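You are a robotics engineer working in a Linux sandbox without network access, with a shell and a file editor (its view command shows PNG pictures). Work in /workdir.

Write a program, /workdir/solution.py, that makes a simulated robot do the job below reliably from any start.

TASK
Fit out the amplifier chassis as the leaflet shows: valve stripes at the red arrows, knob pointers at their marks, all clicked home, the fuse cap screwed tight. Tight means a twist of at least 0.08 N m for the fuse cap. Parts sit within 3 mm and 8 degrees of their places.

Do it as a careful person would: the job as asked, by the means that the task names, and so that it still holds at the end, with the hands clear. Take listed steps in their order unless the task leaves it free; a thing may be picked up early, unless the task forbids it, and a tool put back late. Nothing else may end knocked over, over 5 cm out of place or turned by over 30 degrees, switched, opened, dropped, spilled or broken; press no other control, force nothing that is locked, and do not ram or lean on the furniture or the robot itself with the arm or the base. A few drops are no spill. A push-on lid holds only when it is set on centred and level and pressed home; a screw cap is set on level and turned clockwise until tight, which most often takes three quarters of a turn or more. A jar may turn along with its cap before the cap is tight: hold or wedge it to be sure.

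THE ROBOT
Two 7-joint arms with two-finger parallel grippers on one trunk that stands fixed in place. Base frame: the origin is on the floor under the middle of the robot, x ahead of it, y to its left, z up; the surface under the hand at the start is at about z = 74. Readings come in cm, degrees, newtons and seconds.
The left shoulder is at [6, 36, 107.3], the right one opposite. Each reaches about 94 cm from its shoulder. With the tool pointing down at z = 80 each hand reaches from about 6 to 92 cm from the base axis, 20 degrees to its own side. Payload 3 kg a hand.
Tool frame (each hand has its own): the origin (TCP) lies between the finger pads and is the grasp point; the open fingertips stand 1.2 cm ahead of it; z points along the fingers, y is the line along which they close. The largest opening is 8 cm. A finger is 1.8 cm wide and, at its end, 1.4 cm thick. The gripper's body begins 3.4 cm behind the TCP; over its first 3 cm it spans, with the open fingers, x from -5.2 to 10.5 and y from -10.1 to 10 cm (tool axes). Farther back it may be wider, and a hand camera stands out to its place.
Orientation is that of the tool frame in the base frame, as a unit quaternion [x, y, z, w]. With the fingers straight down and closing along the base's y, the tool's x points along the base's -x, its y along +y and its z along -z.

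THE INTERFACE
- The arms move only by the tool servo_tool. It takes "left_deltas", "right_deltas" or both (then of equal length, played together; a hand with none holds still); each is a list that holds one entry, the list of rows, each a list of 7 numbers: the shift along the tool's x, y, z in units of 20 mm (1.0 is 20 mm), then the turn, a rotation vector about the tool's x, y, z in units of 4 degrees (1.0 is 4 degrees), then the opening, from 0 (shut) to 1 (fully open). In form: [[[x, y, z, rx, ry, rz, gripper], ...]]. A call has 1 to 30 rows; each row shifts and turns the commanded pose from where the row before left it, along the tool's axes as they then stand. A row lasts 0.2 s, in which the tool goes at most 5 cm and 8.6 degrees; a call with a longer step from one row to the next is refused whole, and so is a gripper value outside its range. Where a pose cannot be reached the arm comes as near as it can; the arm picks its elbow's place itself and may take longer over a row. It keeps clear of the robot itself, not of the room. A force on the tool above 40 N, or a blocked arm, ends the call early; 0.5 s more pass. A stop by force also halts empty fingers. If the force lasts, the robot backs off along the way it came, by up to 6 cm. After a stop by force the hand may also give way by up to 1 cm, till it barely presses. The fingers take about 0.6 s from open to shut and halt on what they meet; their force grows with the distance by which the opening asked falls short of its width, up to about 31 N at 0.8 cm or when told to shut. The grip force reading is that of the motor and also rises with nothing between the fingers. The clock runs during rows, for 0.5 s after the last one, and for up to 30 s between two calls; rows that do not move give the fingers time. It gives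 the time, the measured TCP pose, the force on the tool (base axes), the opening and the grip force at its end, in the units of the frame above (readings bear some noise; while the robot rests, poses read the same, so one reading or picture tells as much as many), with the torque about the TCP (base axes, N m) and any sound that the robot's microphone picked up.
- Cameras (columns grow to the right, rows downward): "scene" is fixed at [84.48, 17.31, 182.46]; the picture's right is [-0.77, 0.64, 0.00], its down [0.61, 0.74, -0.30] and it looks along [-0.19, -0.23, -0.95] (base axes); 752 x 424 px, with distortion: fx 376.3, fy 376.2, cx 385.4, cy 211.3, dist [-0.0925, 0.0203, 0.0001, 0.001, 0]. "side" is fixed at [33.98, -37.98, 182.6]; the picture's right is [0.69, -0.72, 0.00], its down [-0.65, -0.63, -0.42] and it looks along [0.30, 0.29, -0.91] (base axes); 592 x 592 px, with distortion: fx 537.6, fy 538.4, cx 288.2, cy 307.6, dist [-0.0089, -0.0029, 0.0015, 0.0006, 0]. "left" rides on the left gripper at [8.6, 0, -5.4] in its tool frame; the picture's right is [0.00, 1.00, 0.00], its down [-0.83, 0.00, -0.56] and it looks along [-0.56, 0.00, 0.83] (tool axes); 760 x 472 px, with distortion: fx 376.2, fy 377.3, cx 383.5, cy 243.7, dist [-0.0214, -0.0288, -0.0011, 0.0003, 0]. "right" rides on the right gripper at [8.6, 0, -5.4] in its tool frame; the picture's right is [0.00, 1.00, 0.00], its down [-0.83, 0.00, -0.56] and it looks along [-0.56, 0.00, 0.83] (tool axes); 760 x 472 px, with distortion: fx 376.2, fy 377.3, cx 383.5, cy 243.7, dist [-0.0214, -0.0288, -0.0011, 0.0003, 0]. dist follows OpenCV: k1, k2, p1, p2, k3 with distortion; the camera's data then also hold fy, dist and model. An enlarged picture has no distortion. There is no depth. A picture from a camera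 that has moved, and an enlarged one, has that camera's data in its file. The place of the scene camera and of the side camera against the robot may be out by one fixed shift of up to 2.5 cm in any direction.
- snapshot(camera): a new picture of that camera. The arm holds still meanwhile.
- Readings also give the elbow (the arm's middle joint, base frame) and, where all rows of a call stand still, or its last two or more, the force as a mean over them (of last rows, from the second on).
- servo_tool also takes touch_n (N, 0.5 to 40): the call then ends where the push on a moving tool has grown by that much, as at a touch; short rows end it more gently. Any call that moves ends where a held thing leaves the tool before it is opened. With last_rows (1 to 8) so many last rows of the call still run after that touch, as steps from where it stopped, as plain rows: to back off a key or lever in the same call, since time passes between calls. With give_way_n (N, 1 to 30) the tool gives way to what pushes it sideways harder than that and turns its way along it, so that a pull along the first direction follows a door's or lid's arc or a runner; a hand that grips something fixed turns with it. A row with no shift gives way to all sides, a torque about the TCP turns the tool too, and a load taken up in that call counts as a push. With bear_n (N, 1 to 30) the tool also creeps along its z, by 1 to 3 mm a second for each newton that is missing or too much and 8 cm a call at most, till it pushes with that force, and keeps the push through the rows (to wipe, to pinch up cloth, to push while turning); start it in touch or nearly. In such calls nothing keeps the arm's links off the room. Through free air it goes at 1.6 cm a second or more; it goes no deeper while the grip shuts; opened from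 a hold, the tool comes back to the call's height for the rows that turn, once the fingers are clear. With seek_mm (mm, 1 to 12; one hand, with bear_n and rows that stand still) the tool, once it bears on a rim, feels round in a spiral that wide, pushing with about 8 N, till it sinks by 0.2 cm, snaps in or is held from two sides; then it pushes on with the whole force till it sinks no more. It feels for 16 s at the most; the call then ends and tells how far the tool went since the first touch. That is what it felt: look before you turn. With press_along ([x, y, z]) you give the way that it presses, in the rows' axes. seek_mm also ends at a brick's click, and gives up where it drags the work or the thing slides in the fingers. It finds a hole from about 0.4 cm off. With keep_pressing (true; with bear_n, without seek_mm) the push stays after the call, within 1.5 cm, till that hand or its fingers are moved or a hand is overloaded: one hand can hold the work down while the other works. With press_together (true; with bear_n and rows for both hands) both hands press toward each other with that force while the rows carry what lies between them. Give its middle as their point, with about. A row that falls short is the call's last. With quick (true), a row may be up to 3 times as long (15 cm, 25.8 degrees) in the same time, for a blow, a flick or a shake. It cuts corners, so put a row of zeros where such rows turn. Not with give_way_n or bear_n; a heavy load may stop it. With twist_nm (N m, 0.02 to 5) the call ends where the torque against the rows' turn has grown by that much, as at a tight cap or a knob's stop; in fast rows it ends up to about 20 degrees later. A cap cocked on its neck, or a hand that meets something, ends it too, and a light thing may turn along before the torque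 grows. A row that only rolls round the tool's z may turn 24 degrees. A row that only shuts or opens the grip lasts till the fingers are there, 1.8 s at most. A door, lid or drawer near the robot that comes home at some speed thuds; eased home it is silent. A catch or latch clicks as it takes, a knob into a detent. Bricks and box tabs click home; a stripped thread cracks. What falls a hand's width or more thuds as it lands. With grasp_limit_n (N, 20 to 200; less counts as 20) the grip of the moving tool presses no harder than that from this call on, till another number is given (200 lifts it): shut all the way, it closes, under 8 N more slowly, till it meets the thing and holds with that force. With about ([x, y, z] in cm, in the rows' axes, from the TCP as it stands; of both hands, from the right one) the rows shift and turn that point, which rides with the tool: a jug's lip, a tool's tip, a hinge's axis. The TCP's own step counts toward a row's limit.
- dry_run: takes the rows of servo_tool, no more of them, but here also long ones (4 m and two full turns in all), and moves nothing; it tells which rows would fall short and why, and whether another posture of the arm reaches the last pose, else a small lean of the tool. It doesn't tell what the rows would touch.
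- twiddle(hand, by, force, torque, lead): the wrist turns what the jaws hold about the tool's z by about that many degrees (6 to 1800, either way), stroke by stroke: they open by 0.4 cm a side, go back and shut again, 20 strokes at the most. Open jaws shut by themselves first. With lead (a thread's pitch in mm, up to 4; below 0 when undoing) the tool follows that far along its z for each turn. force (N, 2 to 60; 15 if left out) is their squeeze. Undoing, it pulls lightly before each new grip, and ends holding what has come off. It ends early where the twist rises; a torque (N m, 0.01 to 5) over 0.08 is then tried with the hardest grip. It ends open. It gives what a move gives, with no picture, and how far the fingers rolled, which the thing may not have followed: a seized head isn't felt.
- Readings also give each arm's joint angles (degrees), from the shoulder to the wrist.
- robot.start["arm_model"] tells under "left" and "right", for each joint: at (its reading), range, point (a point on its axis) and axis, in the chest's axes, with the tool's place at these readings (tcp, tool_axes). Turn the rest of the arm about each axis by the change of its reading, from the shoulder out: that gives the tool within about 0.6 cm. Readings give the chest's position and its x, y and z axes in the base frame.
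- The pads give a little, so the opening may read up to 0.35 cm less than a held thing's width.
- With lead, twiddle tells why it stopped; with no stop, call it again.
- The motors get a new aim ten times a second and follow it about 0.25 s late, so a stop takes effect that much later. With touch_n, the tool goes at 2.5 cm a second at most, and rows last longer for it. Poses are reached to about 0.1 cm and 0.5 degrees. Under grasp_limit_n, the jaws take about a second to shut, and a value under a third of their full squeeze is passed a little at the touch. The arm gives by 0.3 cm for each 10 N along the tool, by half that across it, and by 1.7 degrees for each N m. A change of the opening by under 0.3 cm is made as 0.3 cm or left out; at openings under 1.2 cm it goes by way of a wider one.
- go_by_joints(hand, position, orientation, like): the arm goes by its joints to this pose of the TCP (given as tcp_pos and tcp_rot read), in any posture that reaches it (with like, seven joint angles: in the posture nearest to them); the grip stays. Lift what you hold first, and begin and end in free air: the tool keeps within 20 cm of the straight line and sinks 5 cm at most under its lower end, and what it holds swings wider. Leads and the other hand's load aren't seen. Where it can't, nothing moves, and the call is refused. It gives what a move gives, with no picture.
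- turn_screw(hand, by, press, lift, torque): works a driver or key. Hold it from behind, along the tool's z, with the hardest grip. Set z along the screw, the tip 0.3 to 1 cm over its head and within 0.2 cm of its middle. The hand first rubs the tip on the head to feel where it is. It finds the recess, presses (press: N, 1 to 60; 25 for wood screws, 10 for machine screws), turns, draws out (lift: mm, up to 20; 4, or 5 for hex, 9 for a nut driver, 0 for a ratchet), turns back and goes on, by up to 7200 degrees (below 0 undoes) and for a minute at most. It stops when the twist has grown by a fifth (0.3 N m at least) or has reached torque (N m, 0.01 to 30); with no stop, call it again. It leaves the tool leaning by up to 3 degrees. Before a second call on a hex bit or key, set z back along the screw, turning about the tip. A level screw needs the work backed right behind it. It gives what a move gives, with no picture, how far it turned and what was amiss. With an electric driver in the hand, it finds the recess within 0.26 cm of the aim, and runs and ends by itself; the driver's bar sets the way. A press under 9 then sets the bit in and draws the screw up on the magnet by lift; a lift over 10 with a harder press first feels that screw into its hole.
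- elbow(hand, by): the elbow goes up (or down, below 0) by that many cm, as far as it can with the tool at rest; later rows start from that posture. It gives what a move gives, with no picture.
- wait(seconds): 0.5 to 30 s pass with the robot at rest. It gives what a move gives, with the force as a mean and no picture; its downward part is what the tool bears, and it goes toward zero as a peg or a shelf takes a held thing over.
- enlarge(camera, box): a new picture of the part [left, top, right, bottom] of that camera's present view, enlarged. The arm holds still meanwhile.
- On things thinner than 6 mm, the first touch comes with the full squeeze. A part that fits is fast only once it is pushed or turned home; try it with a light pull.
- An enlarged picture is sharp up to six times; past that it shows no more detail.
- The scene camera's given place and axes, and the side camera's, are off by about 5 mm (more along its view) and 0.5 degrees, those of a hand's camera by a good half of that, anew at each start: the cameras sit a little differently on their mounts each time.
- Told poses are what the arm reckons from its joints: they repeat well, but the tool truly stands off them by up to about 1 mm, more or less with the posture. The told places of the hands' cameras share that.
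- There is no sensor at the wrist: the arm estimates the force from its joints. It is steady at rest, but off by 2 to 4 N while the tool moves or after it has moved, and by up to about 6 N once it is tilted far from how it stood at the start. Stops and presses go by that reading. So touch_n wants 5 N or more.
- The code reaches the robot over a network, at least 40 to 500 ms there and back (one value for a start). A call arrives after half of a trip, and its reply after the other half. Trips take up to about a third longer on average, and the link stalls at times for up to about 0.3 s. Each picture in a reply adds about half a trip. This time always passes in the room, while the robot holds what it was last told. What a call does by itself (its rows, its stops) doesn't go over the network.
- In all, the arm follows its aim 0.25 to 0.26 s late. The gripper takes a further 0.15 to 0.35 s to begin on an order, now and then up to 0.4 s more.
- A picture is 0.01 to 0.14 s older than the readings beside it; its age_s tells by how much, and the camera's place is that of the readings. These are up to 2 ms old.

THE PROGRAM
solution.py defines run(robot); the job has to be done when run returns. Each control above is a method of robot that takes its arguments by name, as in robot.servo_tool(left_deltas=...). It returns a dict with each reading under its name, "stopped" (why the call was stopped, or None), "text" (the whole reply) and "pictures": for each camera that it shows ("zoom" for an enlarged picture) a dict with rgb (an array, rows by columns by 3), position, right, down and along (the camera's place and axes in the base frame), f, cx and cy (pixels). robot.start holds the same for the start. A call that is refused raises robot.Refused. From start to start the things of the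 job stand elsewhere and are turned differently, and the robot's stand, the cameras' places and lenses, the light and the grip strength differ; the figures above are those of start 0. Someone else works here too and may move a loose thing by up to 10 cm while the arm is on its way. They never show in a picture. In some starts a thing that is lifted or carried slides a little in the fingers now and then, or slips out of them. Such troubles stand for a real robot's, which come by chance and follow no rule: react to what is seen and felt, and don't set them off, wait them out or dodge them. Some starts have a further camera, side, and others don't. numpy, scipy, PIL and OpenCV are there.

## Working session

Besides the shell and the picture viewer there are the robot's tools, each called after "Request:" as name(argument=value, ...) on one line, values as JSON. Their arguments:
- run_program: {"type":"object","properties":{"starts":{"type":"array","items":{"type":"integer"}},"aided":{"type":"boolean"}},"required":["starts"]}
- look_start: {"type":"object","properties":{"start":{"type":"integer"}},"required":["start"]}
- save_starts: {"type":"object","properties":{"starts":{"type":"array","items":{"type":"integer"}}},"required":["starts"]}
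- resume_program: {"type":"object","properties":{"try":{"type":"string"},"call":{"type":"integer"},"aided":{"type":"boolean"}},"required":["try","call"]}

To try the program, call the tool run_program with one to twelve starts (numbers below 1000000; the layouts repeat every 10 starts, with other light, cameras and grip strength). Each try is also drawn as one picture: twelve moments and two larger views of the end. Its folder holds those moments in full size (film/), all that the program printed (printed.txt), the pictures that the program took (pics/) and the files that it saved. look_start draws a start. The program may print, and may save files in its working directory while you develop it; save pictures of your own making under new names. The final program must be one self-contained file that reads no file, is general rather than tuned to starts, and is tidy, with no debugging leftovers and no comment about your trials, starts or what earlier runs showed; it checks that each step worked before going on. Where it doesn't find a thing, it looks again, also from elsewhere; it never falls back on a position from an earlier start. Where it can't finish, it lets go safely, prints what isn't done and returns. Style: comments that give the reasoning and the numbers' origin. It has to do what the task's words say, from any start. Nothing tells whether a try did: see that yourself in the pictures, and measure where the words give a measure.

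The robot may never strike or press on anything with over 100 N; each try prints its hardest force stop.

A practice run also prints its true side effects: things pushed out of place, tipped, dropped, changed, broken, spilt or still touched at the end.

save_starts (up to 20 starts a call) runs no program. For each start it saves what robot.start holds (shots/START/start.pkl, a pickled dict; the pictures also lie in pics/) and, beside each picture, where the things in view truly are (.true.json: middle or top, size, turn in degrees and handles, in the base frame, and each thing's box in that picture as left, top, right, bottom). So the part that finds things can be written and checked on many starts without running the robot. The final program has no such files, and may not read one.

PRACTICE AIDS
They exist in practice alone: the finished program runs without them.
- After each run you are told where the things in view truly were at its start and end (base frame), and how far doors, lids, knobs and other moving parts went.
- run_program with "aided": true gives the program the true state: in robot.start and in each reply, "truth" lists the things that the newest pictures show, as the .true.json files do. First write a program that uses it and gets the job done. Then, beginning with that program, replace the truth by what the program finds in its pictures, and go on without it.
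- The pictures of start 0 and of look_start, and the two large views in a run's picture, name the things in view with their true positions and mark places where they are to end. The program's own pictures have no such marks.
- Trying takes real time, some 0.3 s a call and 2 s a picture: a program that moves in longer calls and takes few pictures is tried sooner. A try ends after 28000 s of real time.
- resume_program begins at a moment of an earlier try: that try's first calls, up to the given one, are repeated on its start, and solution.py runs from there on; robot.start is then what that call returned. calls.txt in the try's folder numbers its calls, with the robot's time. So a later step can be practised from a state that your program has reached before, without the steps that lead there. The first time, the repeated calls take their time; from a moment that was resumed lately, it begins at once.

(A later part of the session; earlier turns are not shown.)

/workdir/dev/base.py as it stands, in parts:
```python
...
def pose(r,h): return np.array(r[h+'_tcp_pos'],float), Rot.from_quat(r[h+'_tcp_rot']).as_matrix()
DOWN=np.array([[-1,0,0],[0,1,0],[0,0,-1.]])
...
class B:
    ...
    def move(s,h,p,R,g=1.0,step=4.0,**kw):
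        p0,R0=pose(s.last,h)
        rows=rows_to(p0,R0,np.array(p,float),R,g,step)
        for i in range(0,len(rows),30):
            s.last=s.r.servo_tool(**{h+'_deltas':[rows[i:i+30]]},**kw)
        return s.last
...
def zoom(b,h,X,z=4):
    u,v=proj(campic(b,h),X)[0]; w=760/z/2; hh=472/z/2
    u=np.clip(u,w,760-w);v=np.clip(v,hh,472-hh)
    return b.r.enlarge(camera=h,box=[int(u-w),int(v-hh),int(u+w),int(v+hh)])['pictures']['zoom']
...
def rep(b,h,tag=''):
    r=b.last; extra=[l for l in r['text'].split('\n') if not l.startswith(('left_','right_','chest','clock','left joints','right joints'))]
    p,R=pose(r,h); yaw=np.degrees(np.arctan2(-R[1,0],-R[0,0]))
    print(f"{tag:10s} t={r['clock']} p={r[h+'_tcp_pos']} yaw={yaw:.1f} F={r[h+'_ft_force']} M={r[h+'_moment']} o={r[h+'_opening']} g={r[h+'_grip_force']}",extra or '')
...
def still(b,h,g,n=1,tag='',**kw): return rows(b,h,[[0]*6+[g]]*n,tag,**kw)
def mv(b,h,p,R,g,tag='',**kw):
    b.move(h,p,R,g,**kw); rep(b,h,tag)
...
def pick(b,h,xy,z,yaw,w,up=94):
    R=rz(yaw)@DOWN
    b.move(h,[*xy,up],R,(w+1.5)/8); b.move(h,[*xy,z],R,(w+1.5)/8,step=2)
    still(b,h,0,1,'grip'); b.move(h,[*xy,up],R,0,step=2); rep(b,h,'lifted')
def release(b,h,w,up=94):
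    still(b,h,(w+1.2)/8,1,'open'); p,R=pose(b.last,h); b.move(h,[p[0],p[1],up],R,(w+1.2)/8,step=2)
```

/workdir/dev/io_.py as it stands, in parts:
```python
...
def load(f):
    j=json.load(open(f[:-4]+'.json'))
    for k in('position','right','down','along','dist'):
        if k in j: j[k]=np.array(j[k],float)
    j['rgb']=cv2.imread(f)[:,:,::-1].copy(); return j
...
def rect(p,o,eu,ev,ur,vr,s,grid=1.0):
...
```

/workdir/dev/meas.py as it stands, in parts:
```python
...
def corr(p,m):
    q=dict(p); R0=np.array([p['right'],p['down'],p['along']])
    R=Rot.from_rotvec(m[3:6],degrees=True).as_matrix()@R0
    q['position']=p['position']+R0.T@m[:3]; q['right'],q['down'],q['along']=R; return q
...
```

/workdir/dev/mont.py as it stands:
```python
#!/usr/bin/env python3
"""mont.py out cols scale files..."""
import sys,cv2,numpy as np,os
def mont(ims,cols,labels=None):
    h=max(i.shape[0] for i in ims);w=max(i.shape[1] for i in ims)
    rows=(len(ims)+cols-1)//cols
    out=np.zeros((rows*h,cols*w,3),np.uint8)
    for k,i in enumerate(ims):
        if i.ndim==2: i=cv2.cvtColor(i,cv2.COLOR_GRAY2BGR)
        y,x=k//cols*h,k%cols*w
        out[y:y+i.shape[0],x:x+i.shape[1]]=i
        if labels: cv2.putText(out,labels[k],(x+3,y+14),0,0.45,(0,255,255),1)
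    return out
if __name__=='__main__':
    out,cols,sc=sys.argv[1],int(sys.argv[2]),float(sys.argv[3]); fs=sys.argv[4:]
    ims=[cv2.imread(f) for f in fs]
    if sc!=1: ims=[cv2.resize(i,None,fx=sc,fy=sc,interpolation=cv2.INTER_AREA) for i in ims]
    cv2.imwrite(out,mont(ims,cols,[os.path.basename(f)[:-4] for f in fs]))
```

View /workdir/pics/a.png

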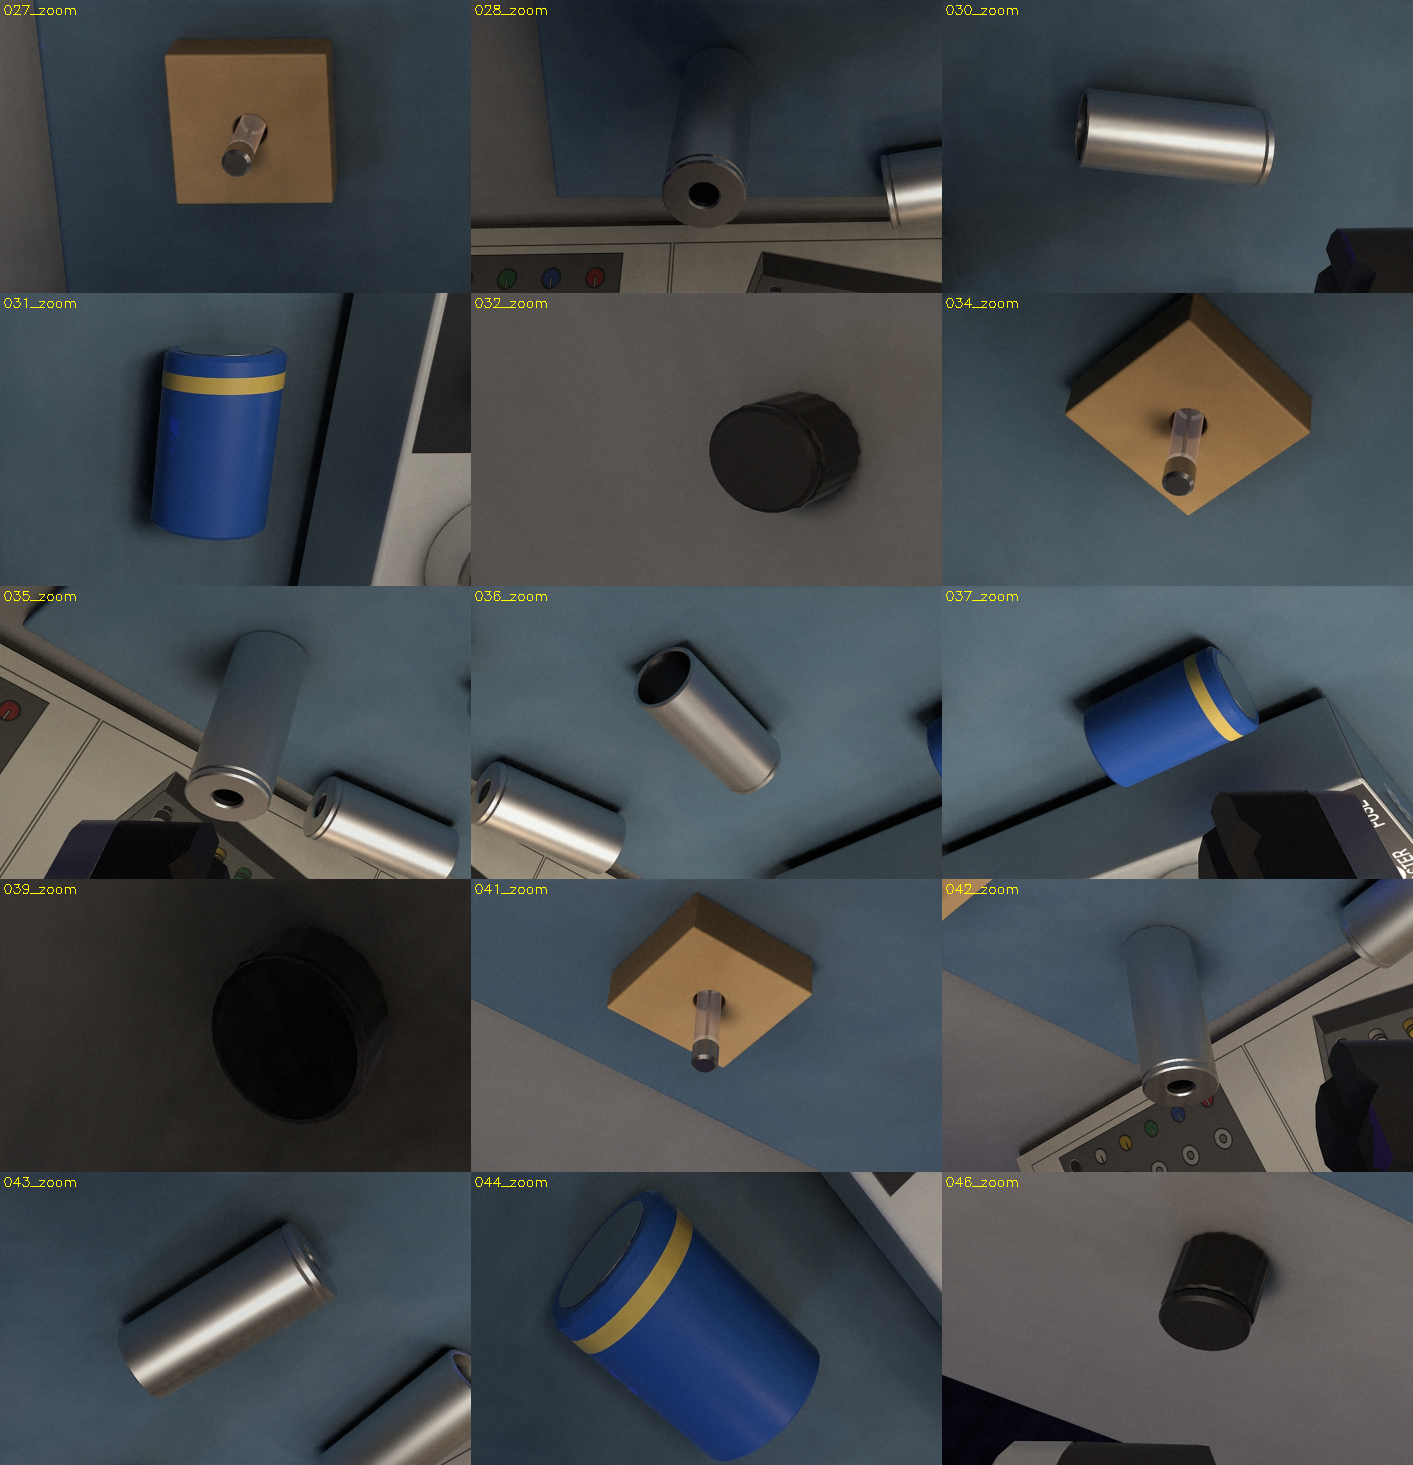

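View /workdir/pics/b.png

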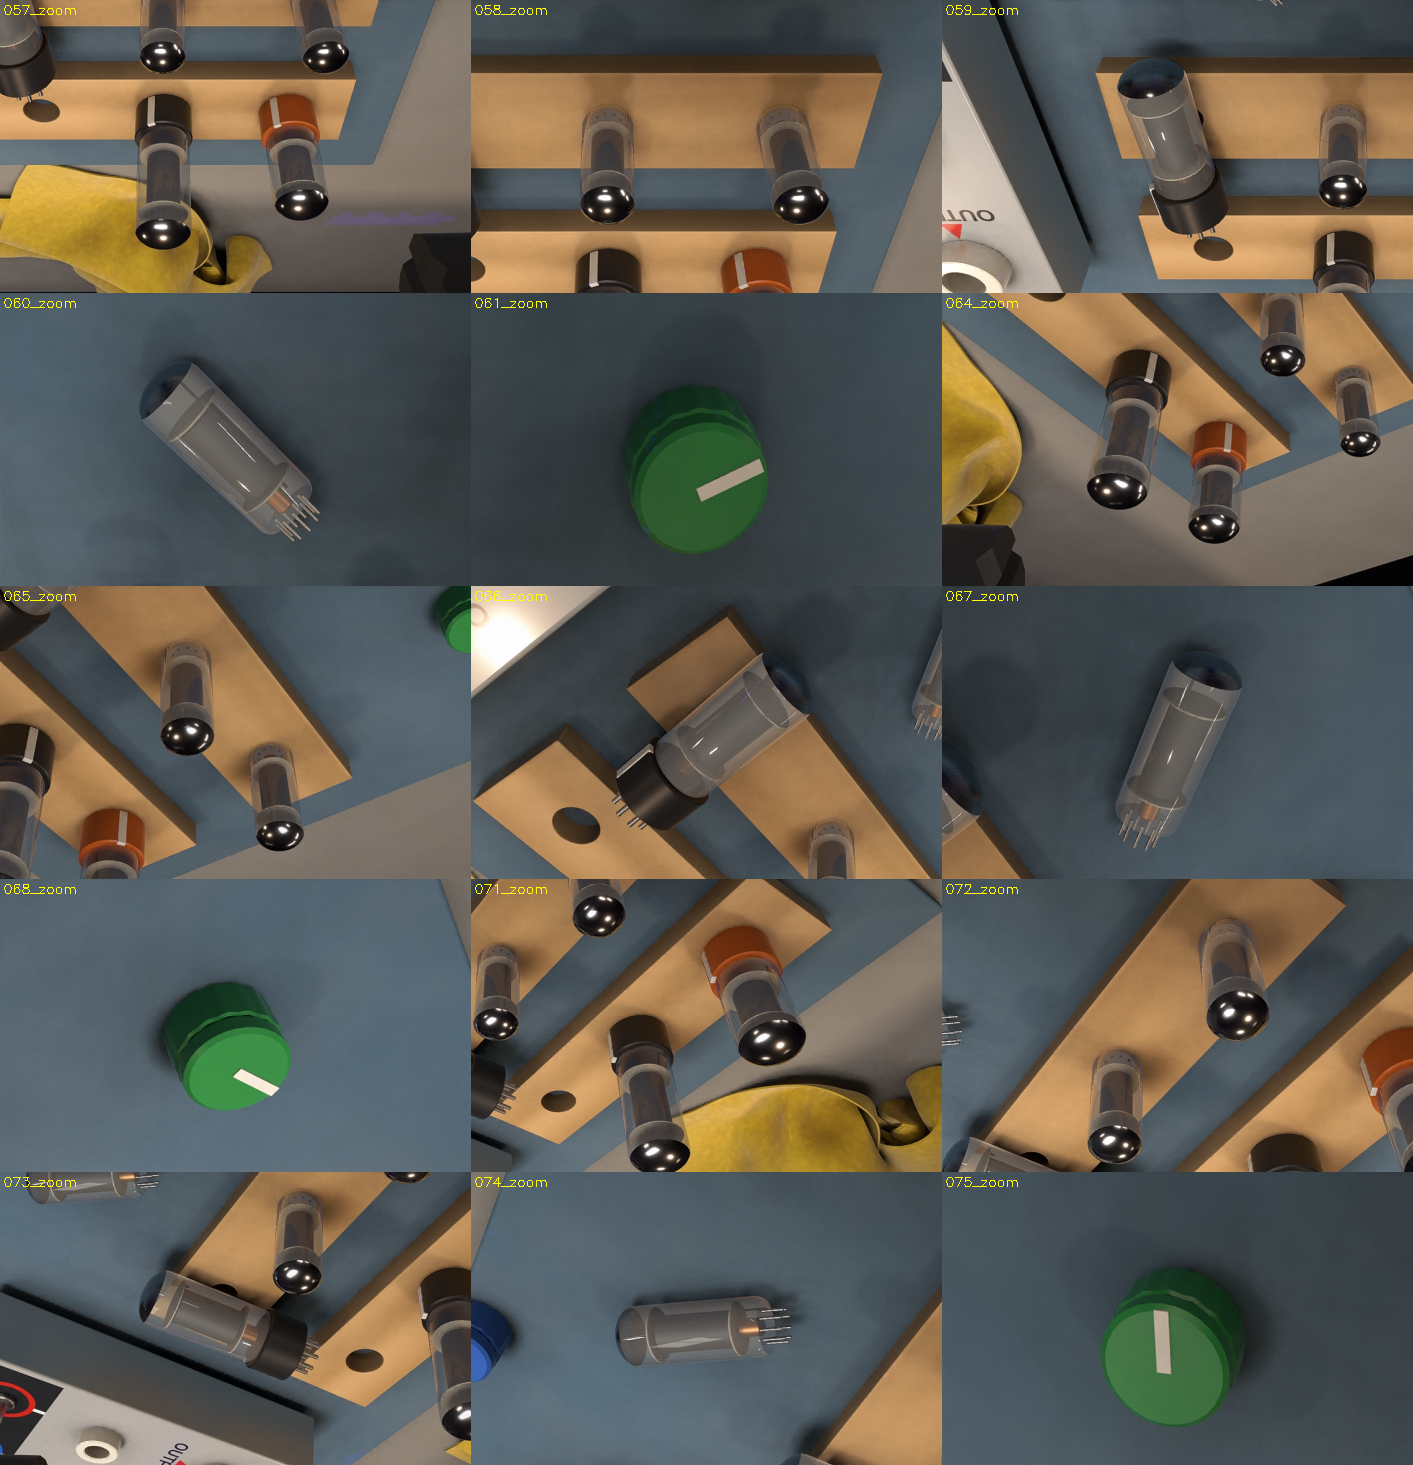

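View /workdir/pics/c.png

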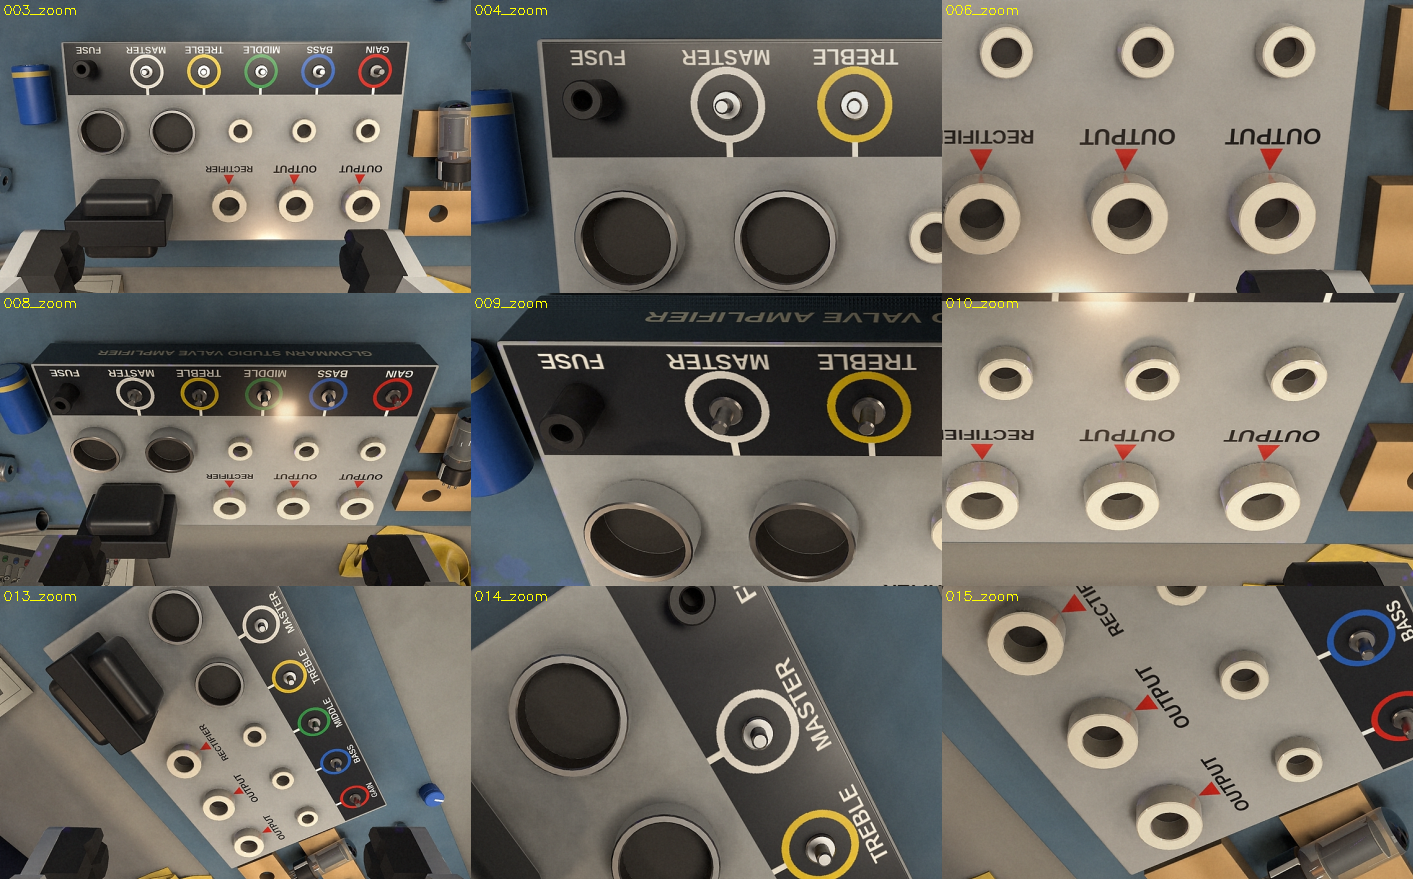

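```bash
cd /workdir; cat dev/m_ch3.py; python3 -c "
import pickle; print(pickle.load(open('dev/ch3.pkl','rb')))"; cat dev/m_f.py; cat runs/006_start2/printed.txt | head -50; cat shots/2/pics/000_scene.true.json | head -c 1500
```

```text
exec(open('m_ch.py').read().split("cam=[h+")[0])
cam=[h+str(k) for h in 'rl' for k in range(6)]
P={'z': 79.304, 'kx': -7.321, 'ky': 13.001, 'kd': 5.316, 'kro': 1.567, 'kri': 1.257, 'bx': 5.608, 'by': 12.492, 'bd': 6.521, 'bh': 1.264, 'bro': 1.691, 'bri': 0.969, 'sx': -1.811, 'sy': 12.493, 'sd': 6.017, 'sh': 0.859, 'sro': 1.112, 'sri': 0.657, 'cx': -1.806, 'cy': -5.856, 'cd': 6.623, 'ch': 1.485, 'cro': 2.09, 'cri': 1.859, 'fx': -7.336, 'fy': -13.41, 'fh': 1.837, 'fro': 0.801, 'fri': 0.371, 'hx': 9.988, 'hy': 15.944, 'st': -5.147, 'ph': 1.411, 'pr': 0.226, 'r0': -0.035, 'r1': 0.022, 'r2': -1.089, 'r3': 0.281, 'r4': -0.091, 'r5': -0.166, 'l0': -0.076, 'l1': -0.254, 'l2': -0.199, 'l3': -0.244, 'l4': -0.341, 'l5': 0.312, 'pp': -0.374}
for i in range(8):
    for k in range(3): P[f'd{i}{k}']=0
for h in 'rl': P.update({'F'+h:0,'U'+h:0,'W'+h:0})
_m=model
def model(P,v):
    X,T,q=_m(P,v); h=v['h']; q['cx']=v['cx']+P['pp']+v['f']*P['U'+h]/376;q['cy']=v['cy']+P['pp']+v['f']*P['W'+h]/376; q['f']=v['f']*(1+P['F'+h]/100); return X,T,q
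lvl=2
g=[k for k in P if k[0] in 'kbscf']+['hx','hy','ph','pr']
ex=[k for k in P if k[0] in 'FUW']
P=fit(model,P,cam+['z','pp']+g+ex,V,[0.12,0.08,0.08])
print({k:round(float(v),3) for k,v in P.items() if k[0]!='d'})
P=fit(model,P,['pp']+ex+[k for k in cam if k[1] in '345']+[k for k in g if k not in('kx','ky','kd')]+[k for k in P if k[0]=='d'],V,[0.08,0.05])
print({k:round(float(v),3) for k,v in P.items()})
pickle.dump(P,open('/workdir/dev/ch3.pkl','wb'))
{'z': np.float64(79.30754862712477), 'kx': np.float64(-7.322826624574637), 'ky': np.float64(13.00523115671064), 'kd': np.float64(5.317616645340031), 'kro': np.float64(1.5683633420478573), 'kri': np.float64(1.2587609284572039), 'bx': np.float64(5.639572686254756), 'by': np.float64(12.528004295825648), 'bd': np.float64(6.53577283966592), 'bh': np.float64(1.237375471241824), 'bro': np.float64(1.6938588809416395), 'bri': np.float64(0.9710951754203017), 'sx': np.float64(-1.8002606819005067), 'sy': np.float64(12.519066919550738), 'sd': np.float64(6.027439632112713), 'sh': np.float64(0.8403338461170874), 'sro': np.float64(1.1128720776717478), 'sri': np.float64(0.6578860562159545), 'cx': np.float64(-1.7974018747670937), 'cy': np.float64(-5.861948761163817), 'cd': np.float64(6.6214795853469495), 'ch': np.float64(1.5000329219594077), 'cro': np.float64(2.0880346435340074), 'cri': np.float64(1.8629695920267968), 'fx': np.float64(-7.330922934867081), 'fy': np.float64(-13.41583513271043), 'fh': np.float64(1.9301202786425466), 'fro': np.float64(0.8159382421283314), 'fri': np.float64(0.3529045219008433), 'hx': np.float64(9.998472954676734), 'hy': np.float64(15.967675330474595), 'st': np.float64(-5.14492253215744), 'ph': np.float64(1.4203570502084857), 'pr': np.float64(0.22567111644215695), 'r0': np.float64(0.029756738845476284), 'r1': np.float64(0.050257953217387644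), 'r2': np.float64(-0.970635861358924), 'r3': np.float64(0.4714326703678249), 'r4': np.float64(-0.0880242618702831), 'r5': np.float64(-0.13673113897594408), 'l0': np.float64(0.005094456853447771), 'l1': np.float64(-0.16409296122744296), 'l2': np.float64(-0.5748714828709874), 'l3': np.float64(0.17331447098006814), 'l4': np.float64(-0.2003298334739021), 'l5': np.float64(0.3587362489991518), 'pp': np.float64(-0.32902975553554703), 'd00': np.float64(0.0013950838408873548), 'd01': np.float64(-0.01913584104720656), 'd02': np.float64(-0.28242918449031545), 'd10': np.float64(0.12239706054061353), 'd11': np.float64(-0.018248626906971186), 'd12': np.float64(-0.2256278920405384), 'd20': np.float64(0.05033602192115776), 'd21': np.float64(0.05629051127006719), 'd22': np.float64(-0.27639470288071416), 'd30': np.float64(0.042123532858205366), 'd31': np.float64(-0.09019274748217106), 'd32': np.float64(-0.2663352469993942), 'd40': np.float64(0.005147686634803036), 'd41': np.float64(0.06647332483652031), 'd42': np.float64(-0.2617805619376525), 'd50': np.float64(0.005261035633102675), 'd51': np.float64(-0.0946184635321723), 'd52': np.float64(0.03164872688616143), 'd60': np.float64(-0.04626594646116479), 'd61': np.float64(-0.14872531598547825), 'd62': np.float64(0.03452666746494172), 'd70': np.float64(0.031868587211797), 'd71': np.float64(-0.038145275505163126), 'd72': np.float64(0.04174261223819008), 'Fr': np.float64(0.28206662548975303), 'Ur': np.float64(0.8865189892710176), 'Wr': np.float64(2.104172584381451), 'Fl': np.float64(0.7929102926055448), 'Ul': np.float64(0.7335998209134529), 'Wl': np.float64(3.5047688696561266)}
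from meas import *
import pickle
fs=sorted(glob.glob('/workdir/runs/006_start2/pics/*zoom.png'))
P=pickle.load(open('ch3.pkl','rb'))
def cam(v,i):
    h='r' if i<15 else 'l'; k=i//3 if i<15 else i-25
    q=corr(v,np.array([P[h+str(j)] for j in range(6)]))
    q['cx']=v['cx']+P['pp']+v['f']*P['U'+h]/376;q['cy']=v['cy']+P['pp']+v['f']*P['W'+h]/376; q['f']=v['f']*(1+P['F'+h]/100)
    q['position']=q['position']-np.array([P[f'd{k}{j}'] for j in range(3)])
    return q
from mont import mont
ims=[]
for i in (1,4,7,10,13):
    q=cam(load(fs[i]),i)
    # plane through the holder's axis, facing the camera
    o=np.array([71.5-7.3,-14.4,79.3]); d=q['position']-o; d[2]=0; d/=np.linalg.norm(d)
    ims.append(rect(q,o+[0,0,2.2],[0,1,0],[1,0,0],(-1.5,1.5),(-1.5,1.5),100,0.5))
for i in (1,4,7,10,13):
    q=cam(load(fs[i]),i)
    ims.append(rect(q,o+[0,0,2.4],[0,1,0],[1,0,0],(-1.5,1.5),(-1.5,1.5),100,0.5))
g=lambda im:(255*np.clip(im/140.,0,1)**0.6).astype(np.uint8)
cv2.imwrite('/workdir/pics/a.png',g(mont(ims,5)))
None [22.6, 62.2, 8.0, 22.3, 3.1, 114.8, 28.4]
None [27.2, 15.2, 8.1, 111.0, -6.8, 50.1, 38.9]
None [14.7, 25.1, 12.1, 89.0, -8.4, 70.9, -31.0]
None [33.6, 36.1, 0.5, 71.7, 5.1, 72.9, 82.8]
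None [19.3, 40.1, 14.5, 64.1, -23.6, 82.7, -65.2]
None [2.5, 25.0, -1.9, 96.5, 1.0, 73.6, 0.8]
None [-12.0, 12.7, 3.5, 123.7, 9.4, 40.1, -66.2]
None [16.2, 13.1, -5.7, 123.2, -9.1, 40.0, 67.7]
None [22.8, 55.8, 11.1, 33.7, 0.6, 107.5, 30.7]
None [12.6, 27.4, 16.9, 86.2, -11.2, 72.1, -28.5]
None [32.7, 39.0, 3.9, 66.9, 2.7, 74.5, 85.7]
None [8.9, 5.7, -1.5, 132.7, -2.2, 31.8, 8.6]
None [20.9, 17.8, -4.8, 112.3, -8.3, 47.7, 77.4]
None [-9.9, 14.3, 7.1, 118.3, 7.4, 43.5, -63.8]
{"time_s": 0.0, "things": [{"name": "amplifier chassis", "centre": [71.5, -1.0, 80.1], "size": [32.0, 20.0, 10.6], "yaw": -90.0, "tilt": 0, "foot_top_z": [74.8, 85.4], "box": [286, 150, 440, 287]}, {"name": "glass fuse", "centre": [71.0, -40.0, 76.4], "size": [0.6, 0.6, 3.2], "yaw": -90.0, "tilt": 0, "foot_top_z": [74.8, 78.0]}, {"name": "small valve", "centre": [71.0, 36.0, 78.1], "size": [2.0, 2.0, 5.7], "yaw": -90.0, "tilt": 0, "foot_top_z": [75.3, 81.0], "box": [245, 130, 257, 145]}, {"name": "screening can", "centre": [75.6, -28.9, 76.2], "size": [2.8, 2.8, 6.5], "yaw": 172.0, "tilt": 90, "foot_top_z": [74.4, 78.0], "box": [452, 259, 479, 287]}, {"name": "small valve", "centre": [71.0, 29.0, 78.1], "size": [2.0, 2.0, 5.7], "yaw": -90.0, "tilt": 0, "foot_top_z": [75.3, 81.0], "box": [264, 144, 276, 159]}, {"name": "screening can", "centre": [85.4, -28.3, 76.2], "size": [2.8, 2.8, 6.5], "yaw": 10.0, "tilt": 90, "foot_top_z": [74.5, 77.9], "box": [471, 229, 501, 250]}, {"name": "small valve", "centre": [62.7, 24.9, 75.8], "size": [2.0, 2.0, 5.7], "yaw": 131.0, "tilt": 90, "foot_top_z": [74.4, 77.2], "box": [257, 177, 266, 199]}, {"name": "screening can", "centre": [81.5, -38.0, 78.0], "size": [2.8, 2.8, 6.5], "yaw": -90.0, "tilt": 0, "foot_top_z": [74.8, 81.3], "box": [505, 264, 523, 283]}, {"name":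 "output valve", "centre": [80.0, 29.0, 79.7], "size": [3.2, 3.2, 9.3], "yaw": -65.0, "tilt": 0, "foot_top_z": [75.1, 84.4], "box": [284, 112, 301, 137]}, {"name": "output valve"
```

```bash
cd /workdir/dev; cat > m_p.py <<'E'
from meas import *
import pickle
from mont import mont
fs=sorted(glob.glob('/workdir/runs/006_start2/pics/*zoom.png'))
P=pickle.load(open('ch3.pkl','rb'))
def cam(i):
    v=load(fs[i]); h='r' if i<30 else 'l'
    q=corr(v,np.array([P[h+str(j)] for j in range(6)]))
    q['cx']=v['cx']+P['pp']+v['f']*P['U'+h]/376;q['cy']=v['cy']+P['pp']+v['f']*P['W'+h]/376; q['f']=v['f']*(1+P['F'+h]/100)
    q['position']=q['position']-np.array([0.05,0,-0.26] if h=='r' else [0,-0.09,0.03])
    return q
def side(i,c,a,L,W,s=70):
    q=cam(i); c=np.array(c,float); a=np.array(a,float); a/=np.linalg.norm(a)
    d=q['position']-c; e=np.cross(a,d); e/=np.linalg.norm(e)
    print(i,'angle to axis',np.degrees(np.arccos(d@a/np.linalg.norm(d))).round(),'dist',np.linalg.norm(d).round(1))
    q['rgb']=(255*np.clip(q['rgb']/220.,0,1)**0.7).astype(np.uint8)
    return rect(q,c-a*L/2,a,e,(-1,10.5),(-2.1,2.1),s,0.5)
def ax(yaw,tilt):
    y=np.radians(yaw-90);t=np.radians(tilt); return np.array([np.cos(y)*np.sin(t),np.sin(y)*np.sin(t),np.cos(t)])
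if __name__=='__main__':
    ims=[side(i,[71.8,21.6,77.5],-ax(107,92)*[1,1,-1],9.3,3) for i in (35,40,45)]+[side(i,[62.7,24.9,75.8],ax(131,90),5.7,3) for i in (36,41,46)]
    cv2.imwrite('/workdir/pics/a.png',mont(ims,2))
E
python3 m_p.py
```

```text
35 angle to axis 57.0 dist 31.7
40 angle to axis 62.0 dist 27.6
45 angle to axis 85.0 dist 35.5
36 angle to axis 103.0 dist 27.3
41 angle to axis 111.0 dist 28.1
46 angle to axis 68.0 dist 32.7
```

View /workdir/pics/a.png

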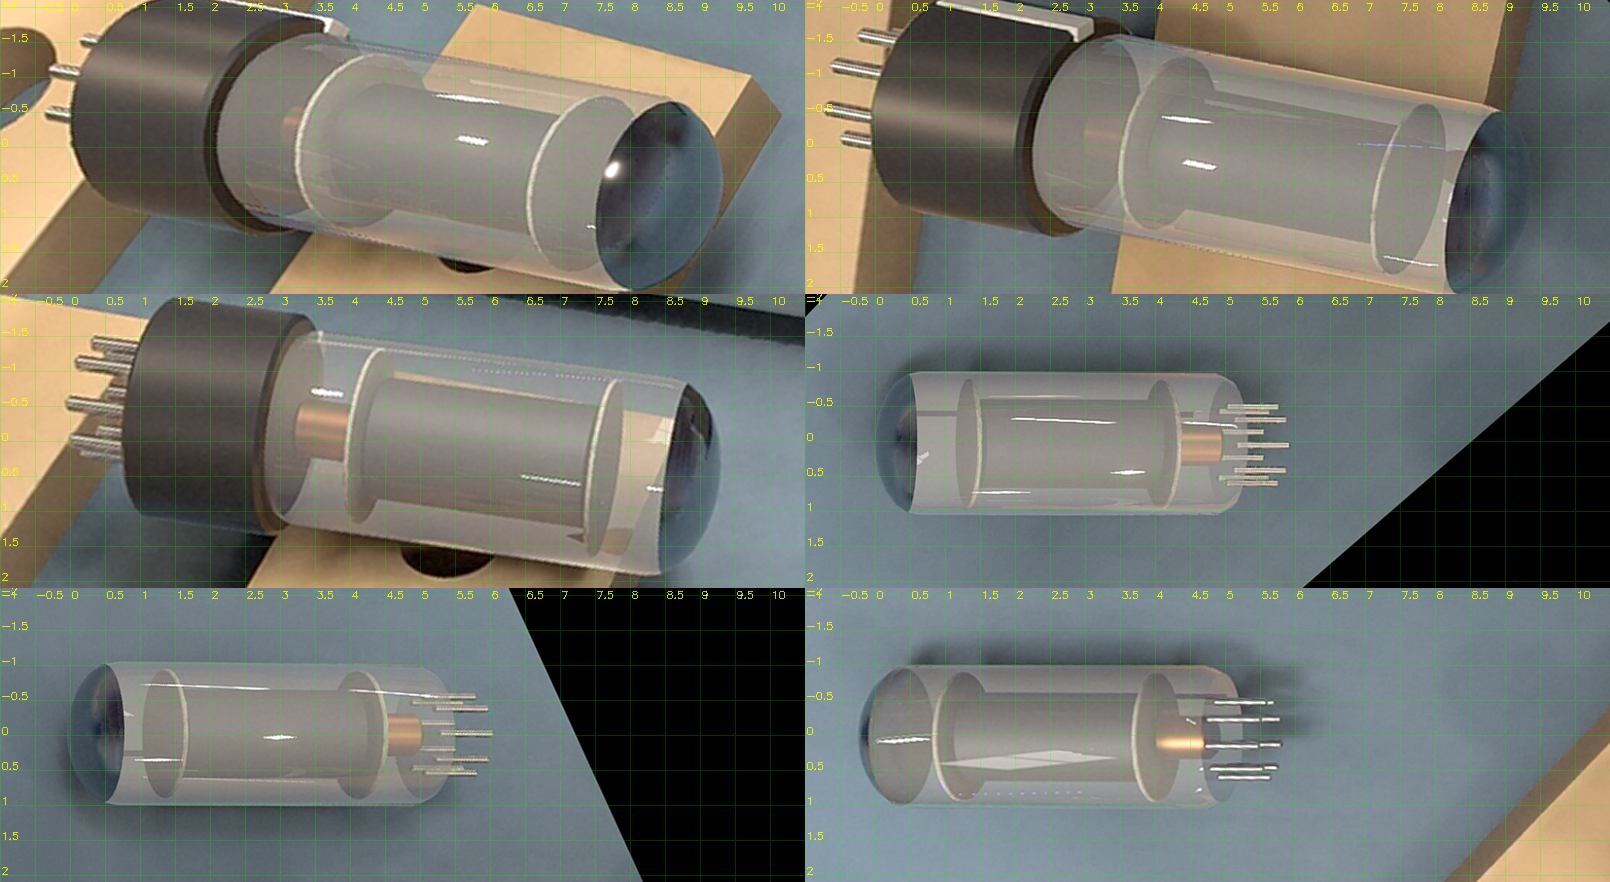

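```bash
cd /workdir/dev; cat > t.py <<'E'
from m_p import *
def tri(obs):
    A=np.zeros((3,3));b=np.zeros(3)
    for i,(u,v) in obs:
        q=cam(i); d=q['along']+q['right']*(u-q['cx'])/q['f']+q['down']*(v-q['cy'])/q['f']; d/=np.linalg.norm(d)
        M=np.eye(3)-np.outer(d,d);A+=M;b+=M@q['position']
    return np.linalg.solve(A,b)
c=tri([(19,(469,265)),(24,(463,255)),(29,(424,244))]);print(c)
def top(i,c,s=100):
    q=cam(i); q['rgb']=(255*np.clip(q['rgb']/90.,0,1)**0.7).astype(np.uint8)
    return rect(q,c,[0,1,0],[1,0,0],(-2.5,2.5),(-2.5,2.5),s,0.5)
cv2.imwrite('/workdir/pics/a.png',mont([top(i,c) for i in (19,24,29)],3))
E
python3 t.py
```

```text
[ 65.14293008 -50.44956228  76.24267487]
```

View /workdir/pics/a.png

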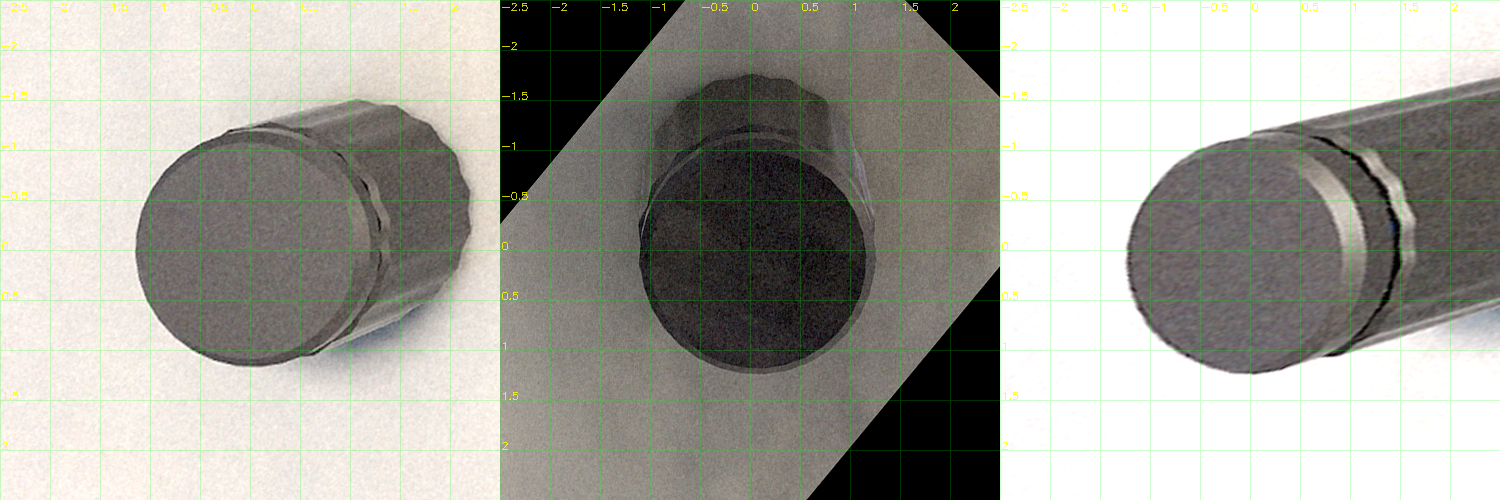

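```bash
cd /workdir; cat > solution.py <<'E'
exec(open('/workdir/dev/base.py').read())
def run(robot):
    b=B(robot); h='right'; C=np.array([71.5,-1])
    b.move('left',[45,45,110],DOWN)
    print('--- fuse')
    z=78.0; pick(b,h,[71,-40],z,0,0.6,up=88); t=C+[-7.45,-13.5]; R=DOWN
    b.move(h,[t[0],-30,88],R,0);b.move(h,[*t,88],R,0); mv(b,h,[*t,85.4],R,0,'above'); robot.enlarge(camera=h,box=[230,260,530,446])
    still(b,h,0,5,'seek',bear_n=12,seek_mm=4); robot.enlarge(camera=h,box=[230,260,530,446])
    still(b,h,0,5,'bear',bear_n=20)
    release(b,h,0.6,85); robot.enlarge(camera=h,box=[230,230,530,416])
    b.move(h,[*t,94],R,1); zoom(b,h,[*t,82],6)
    print('--- cap')
    z=75.7; b.move(h,[65.15,-50.45,94],R,1); pick(b,h,[65.15,-50.45],z,0,2.3,up=90)
    b.move(h,[*t,90],R,0); mv(b,h,[*t,85],R,0,'above'); robot.enlarge(camera=h,box=[230,260,530,446])
    still(b,h,0,5,'seek',bear_n=8,seek_mm=4); robot.enlarge(camera=h,box=[230,260,530,446])
    for i in range(12):
        b.last=robot.twiddle(hand=h,by=60,force=15,torque=0.15,lead=1.5); rep(b,h,'twiddle')
    robot.enlarge(camera=h,box=[230,260,530,446])
    p,R=pose(b.last,h); b.move(h,[p[0],p[1],94],R,0.5); zoom(b,h,[*t,82],6)
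E
```

```text
(no output)
```

Request:
run_program(starts=[2], aided=true)

```text
start 2: the program ran to its end; ended at 209 s after 42 calls; force stops 0; side effects: none; picture: runs/009_start2/film.png
truly, at the start (base frame, cm): amplifier chassis middle [71.5, -1.0, 80.1], turned -90.0 degrees; glass fuse middle [71.0, -40.0, 76.4], turned -90.0 degrees; small valve middle [71.0, 36.0, 78.1], turned -90.0 degrees; screening can middle [75.6, -28.9, 76.2], turned 172.0 degrees; small valve middle [71.0, 29.0, 78.1], turned -90.0 degrees; screening can middle [85.4, -28.3, 76.2], turned 10.0 degrees; small valve middle [62.7, 24.9, 75.8], turned 131.0 degrees; screening can middle [81.5, -38.0, 78.0], turned -90.0 degrees; output valve middle [80.0, 29.0, 79.7], turned -65.0 degrees; output valve middle [71.8, 21.6, 77.5], turned 107.0 degrees; rectifier valve middle [80.0, 36.0, 78.9], turned -55.0 degrees; filter capacitor middle [52.3, -21.1, 75.7], turned 121.0 degrees; filter capacitor middle [66.6, -21.2, 76.6], turned 93.0 degrees; red pointer knob middle [53.3, -33.5, 75.1], turned 96.0 degrees; blue pointer knob middle [56.3, 19.8, 75.7], turned 50.0 degrees; green pointer knob middle [60.7, 33.8, 75.7], turned 27.0 degrees
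truly, at the end (base frame, cm): amplifier chassis middle [71.5, -1.0, 80.1], turned -90.0 degrees; glass fuse middle [63.9, -14.5, 81.0], turned -89.0 degrees; small valve middle [71.0, 36.0, 78.1], turned -90.0 degrees; screening can middle [75.6, -28.9, 76.2], turned 172.0 degrees; small valve middle [71.0, 29.0, 78.1], turned -90.0 degrees; screening can middle [85.4, -28.3, 76.2], turned 10.0 degrees; small valve middle [62.7, 24.9, 75.8], turned 131.0 degrees; screening can middle [81.5, -38.0, 78.0], turned -90.0 degrees; output valve middle [80.0, 29.0, 79.7], turned -65.0 degrees; output valve middle [71.8, 21.6, 77.5], turned 107.0 degrees; rectifier valve middle [80.0, 36.0, 78.9], turned -55.0 degrees; filter capacitor middle [52.3, -21.1, 75.7], turned 121.0 degrees; filter capacitor middle [66.6, -21.2, 76.6], turned 93.0 degrees; red pointer knob middle [53.3, -33.5, 75.1], turned 96.0 degrees; blue pointer knob middle [56.3, 19.8, 75.7], turned 50.0 degrees; green pointer knob middle [60.7, 33.8, 75.7], turned 27.0 degrees
n       t=25.9 p=[63.85, -14.53, 82.83] yaw=-0.1 F=[-1.2, -1.1, 0.5] M=[0.36, -0.25, 0.08] o=1.83 g=0.1 
--- cap
grip       t=36.7 p=[65.14, -50.41, 75.71] yaw=-0.0 F=[-0.9, -1.2, 1.1] M=[0.16, -0.16, 0.0] o=2.27 g=30.8 
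lifted     t=39.2 p=[65.2, -50.52, 90.01] yaw=0.0 F=[0.4, -0.9, 0.5] M=[0.17, 0.04, 0.02] o=2.27 g=30.8 
above      t=43.3 p=[64.08, -14.55, 85.05] yaw=-0.0 F=[-0.7, -1.8, 2.3] M=[0.28, 0.07, 0.08] o=2.27 g=30.9 
seek       t=52.8 p=[63.82, -14.48, 82.82] yaw=0.1 F=[2.1, -2.4, 3.1] M=[0.48, 0.11, -0.05] o=2.27 g=31.4 ['the right tool went since the first touch: [-0.28, 0.05, -0.5]', 'stopped in row 5 (right hand): it sank and bears again, or is held from two sides; the commanded pose is now the measured one']
twiddle    t=59.5 p=[63.81, -14.51, 82.81] yaw=-59.8 F=[0.1, -0.2, 1.7] M=[0.33, -0.17, 0.09] o=3.57 g=0.1 ['fingers rolled: 60.0', 'strokes: 1']
twiddle    t=73.4 p=[63.89, -14.52, 82.75] yaw=-58.8 F=[0.2, -0.6, 0.7] M=[0.09, 0.05, -0.01] o=3.63 g=0.1 ['fingers rolled: 60.0', 'strokes: 2']
twiddle    t=88.0 p=[63.89, -14.5, 82.69] yaw=-58.2 F=[-0.6, -0.6, 2.5] M=[0.25, -0.08, -0.13] o=3.65 g=0.0 ['fingers rolled: 60.0', 'strokes: 2']
twiddle    t=102.5 p=[63.87, -14.47, 82.65] yaw=-56.9 F=[-0.2, -0.9, 2.1] M=[0.27, 0.03, 0.14] o=3.7 g=0.1 ['fingers rolled: 60.0', 'strokes: 2']
twiddle    t=116.5 p=[63.88, -14.5, 82.61] yaw=-55.9 F=[0.6, -0.3, 2.4] M=[0.2, -0.02, 0.13] o=3.63 g=0.1 ['fingers rolled: 60.0', 'strokes: 2']
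twiddle    t=123.3 p=[63.88, -14.5, 82.57] yaw=-115.8 F=[-1.7, -1.8, 1.5] M=[0.45, -0.17, 0.04] o=3.74 g=0.0 ['fingers rolled: 60.0', 'strokes: 1']
twiddle    t=137.1 p=[63.85, -14.49, 82.5] yaw=-114.8 F=[-1.7, -0.9, 2.5] M=[0.24, -0.3, 0.02] o=3.65 g=0.1 ['fingers rolled: 60.0', 'strokes: 1']
twiddle    t=150.8 p=[63.84, -14.51, 82.45] yaw=-113.7 F=[0.6, 0.8, 2.2] M=[0.15, 0.02, -0.18] o=3.7 g=0.0 ['fingers rolled: 60.0', 'strokes: 1']
twiddle    t=164.6 p=[63.86, -14.54, 82.43] yaw=-112.8 F=[-1.0, 0.0, 2.4] M=[0.19, -0.09, -0.01] o=3.61 g=0.1 ['fingers rolled: 60.0', 'strokes: 1']
twiddle    t=178.6 p=[63.87, -14.5, 82.44] yaw=-112.2 F=[-0.8, 0.4, 2.3] M=[0.15, -0.01, 0.06] o=3.65 g=0.0 ['fingers rolled: 60.0', 'strokes: 1']
twiddle    t=192.7 p=[63.86, -14.52, 82.45] yaw=-111.1 F=[-1.2, -1.3, 1.8] M=[0.32, -0.1, -0.03] o=3.72 g=0.0 ['fingers rolled: 60.0', 'strokes: 1']
twiddle    t=206.7 p=[63.89, -14.45, 82.47] yaw=-110.4 F=[-0.5, 0.0, 2.2] M=[0.19, -0.12, 0.04] o=3.72 g=0.1 ['fingers rolled: 60.0', 'strokes: 1']
```

```bash
cd /workdir; head -8 runs/009_start2/printed.txt; python3 dev/mont.py pics/a.png 3 0.62 $(ls runs/009_start2/pics/*zoom.png | sort); cat runs/009_start2/calls.txt | tail -18 | cut -c1-200; ls runs/009_start2
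```

```text
--- fuse
grip       t=7.8 p=[71.02, -40.04, 77.96] yaw=-0.1 F=[-2.5, 0.2, 2.1] M=[0.19, -0.18, -0.08] o=0.53 g=30.7 
lifted     t=9.7 p=[70.98, -39.96, 87.94] yaw=-0.1 F=[0.0, 0.1, 0.1] M=[0.23, -0.01, -0.06] o=0.53 g=31.2 
above      t=13.7 p=[64.02, -14.59, 85.41] yaw=-0.0 F=[0.5, -0.2, 2.1] M=[0.09, 0.12, -0.16] o=0.53 g=31.2 
seek       t=21.9 p=[63.82, -14.54, 82.84] yaw=-0.2 F=[0.5, 0.5, 0.9] M=[0.19, -0.13, -0.05] o=0.53 g=30.8 ['the right tool went since the first touch: [-0.15, -0.01, 0.01]', 'stopped in row 5 (right hand): it sank and bears again, or is held from two sides; the commanded pose is now the measured one']
bear       t=24.0 p=[63.86, -14.52, 82.84] yaw=-0.2 F=[-8.1, -3.5, 19.7] M=[0.14, 0.03, -0.16] o=0.53 g=30.7 
open       t=25.9 p=[63.85, -14.53, 82.83] yaw=-0.1 F=[-1.2, -1.1, 0.5] M=[0.36, -0.25, 0.08] o=1.83 g=0.1 
--- cap
25 43.6 s enlarge
26 52.8 s servo_tool
27 53.1 s enlarge
28 59.5 s twiddle
29 73.4 s twiddle
30 88.0 s twiddle
31 102.5 s twiddle
32 116.5 s twiddle
33 123.3 s twiddle
34 137.1 s twiddle
35 150.8 s twiddle
36 164.6 s twiddle
37 178.6 s twiddle
38 192.7 s twiddle
39 206.7 s twiddle
40 207.0 s enlarge
41 208.4 s servo_tool
42 208.7 s enlarge
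calls.txt
film
film.png
pics
printed.txt
solution.py
```

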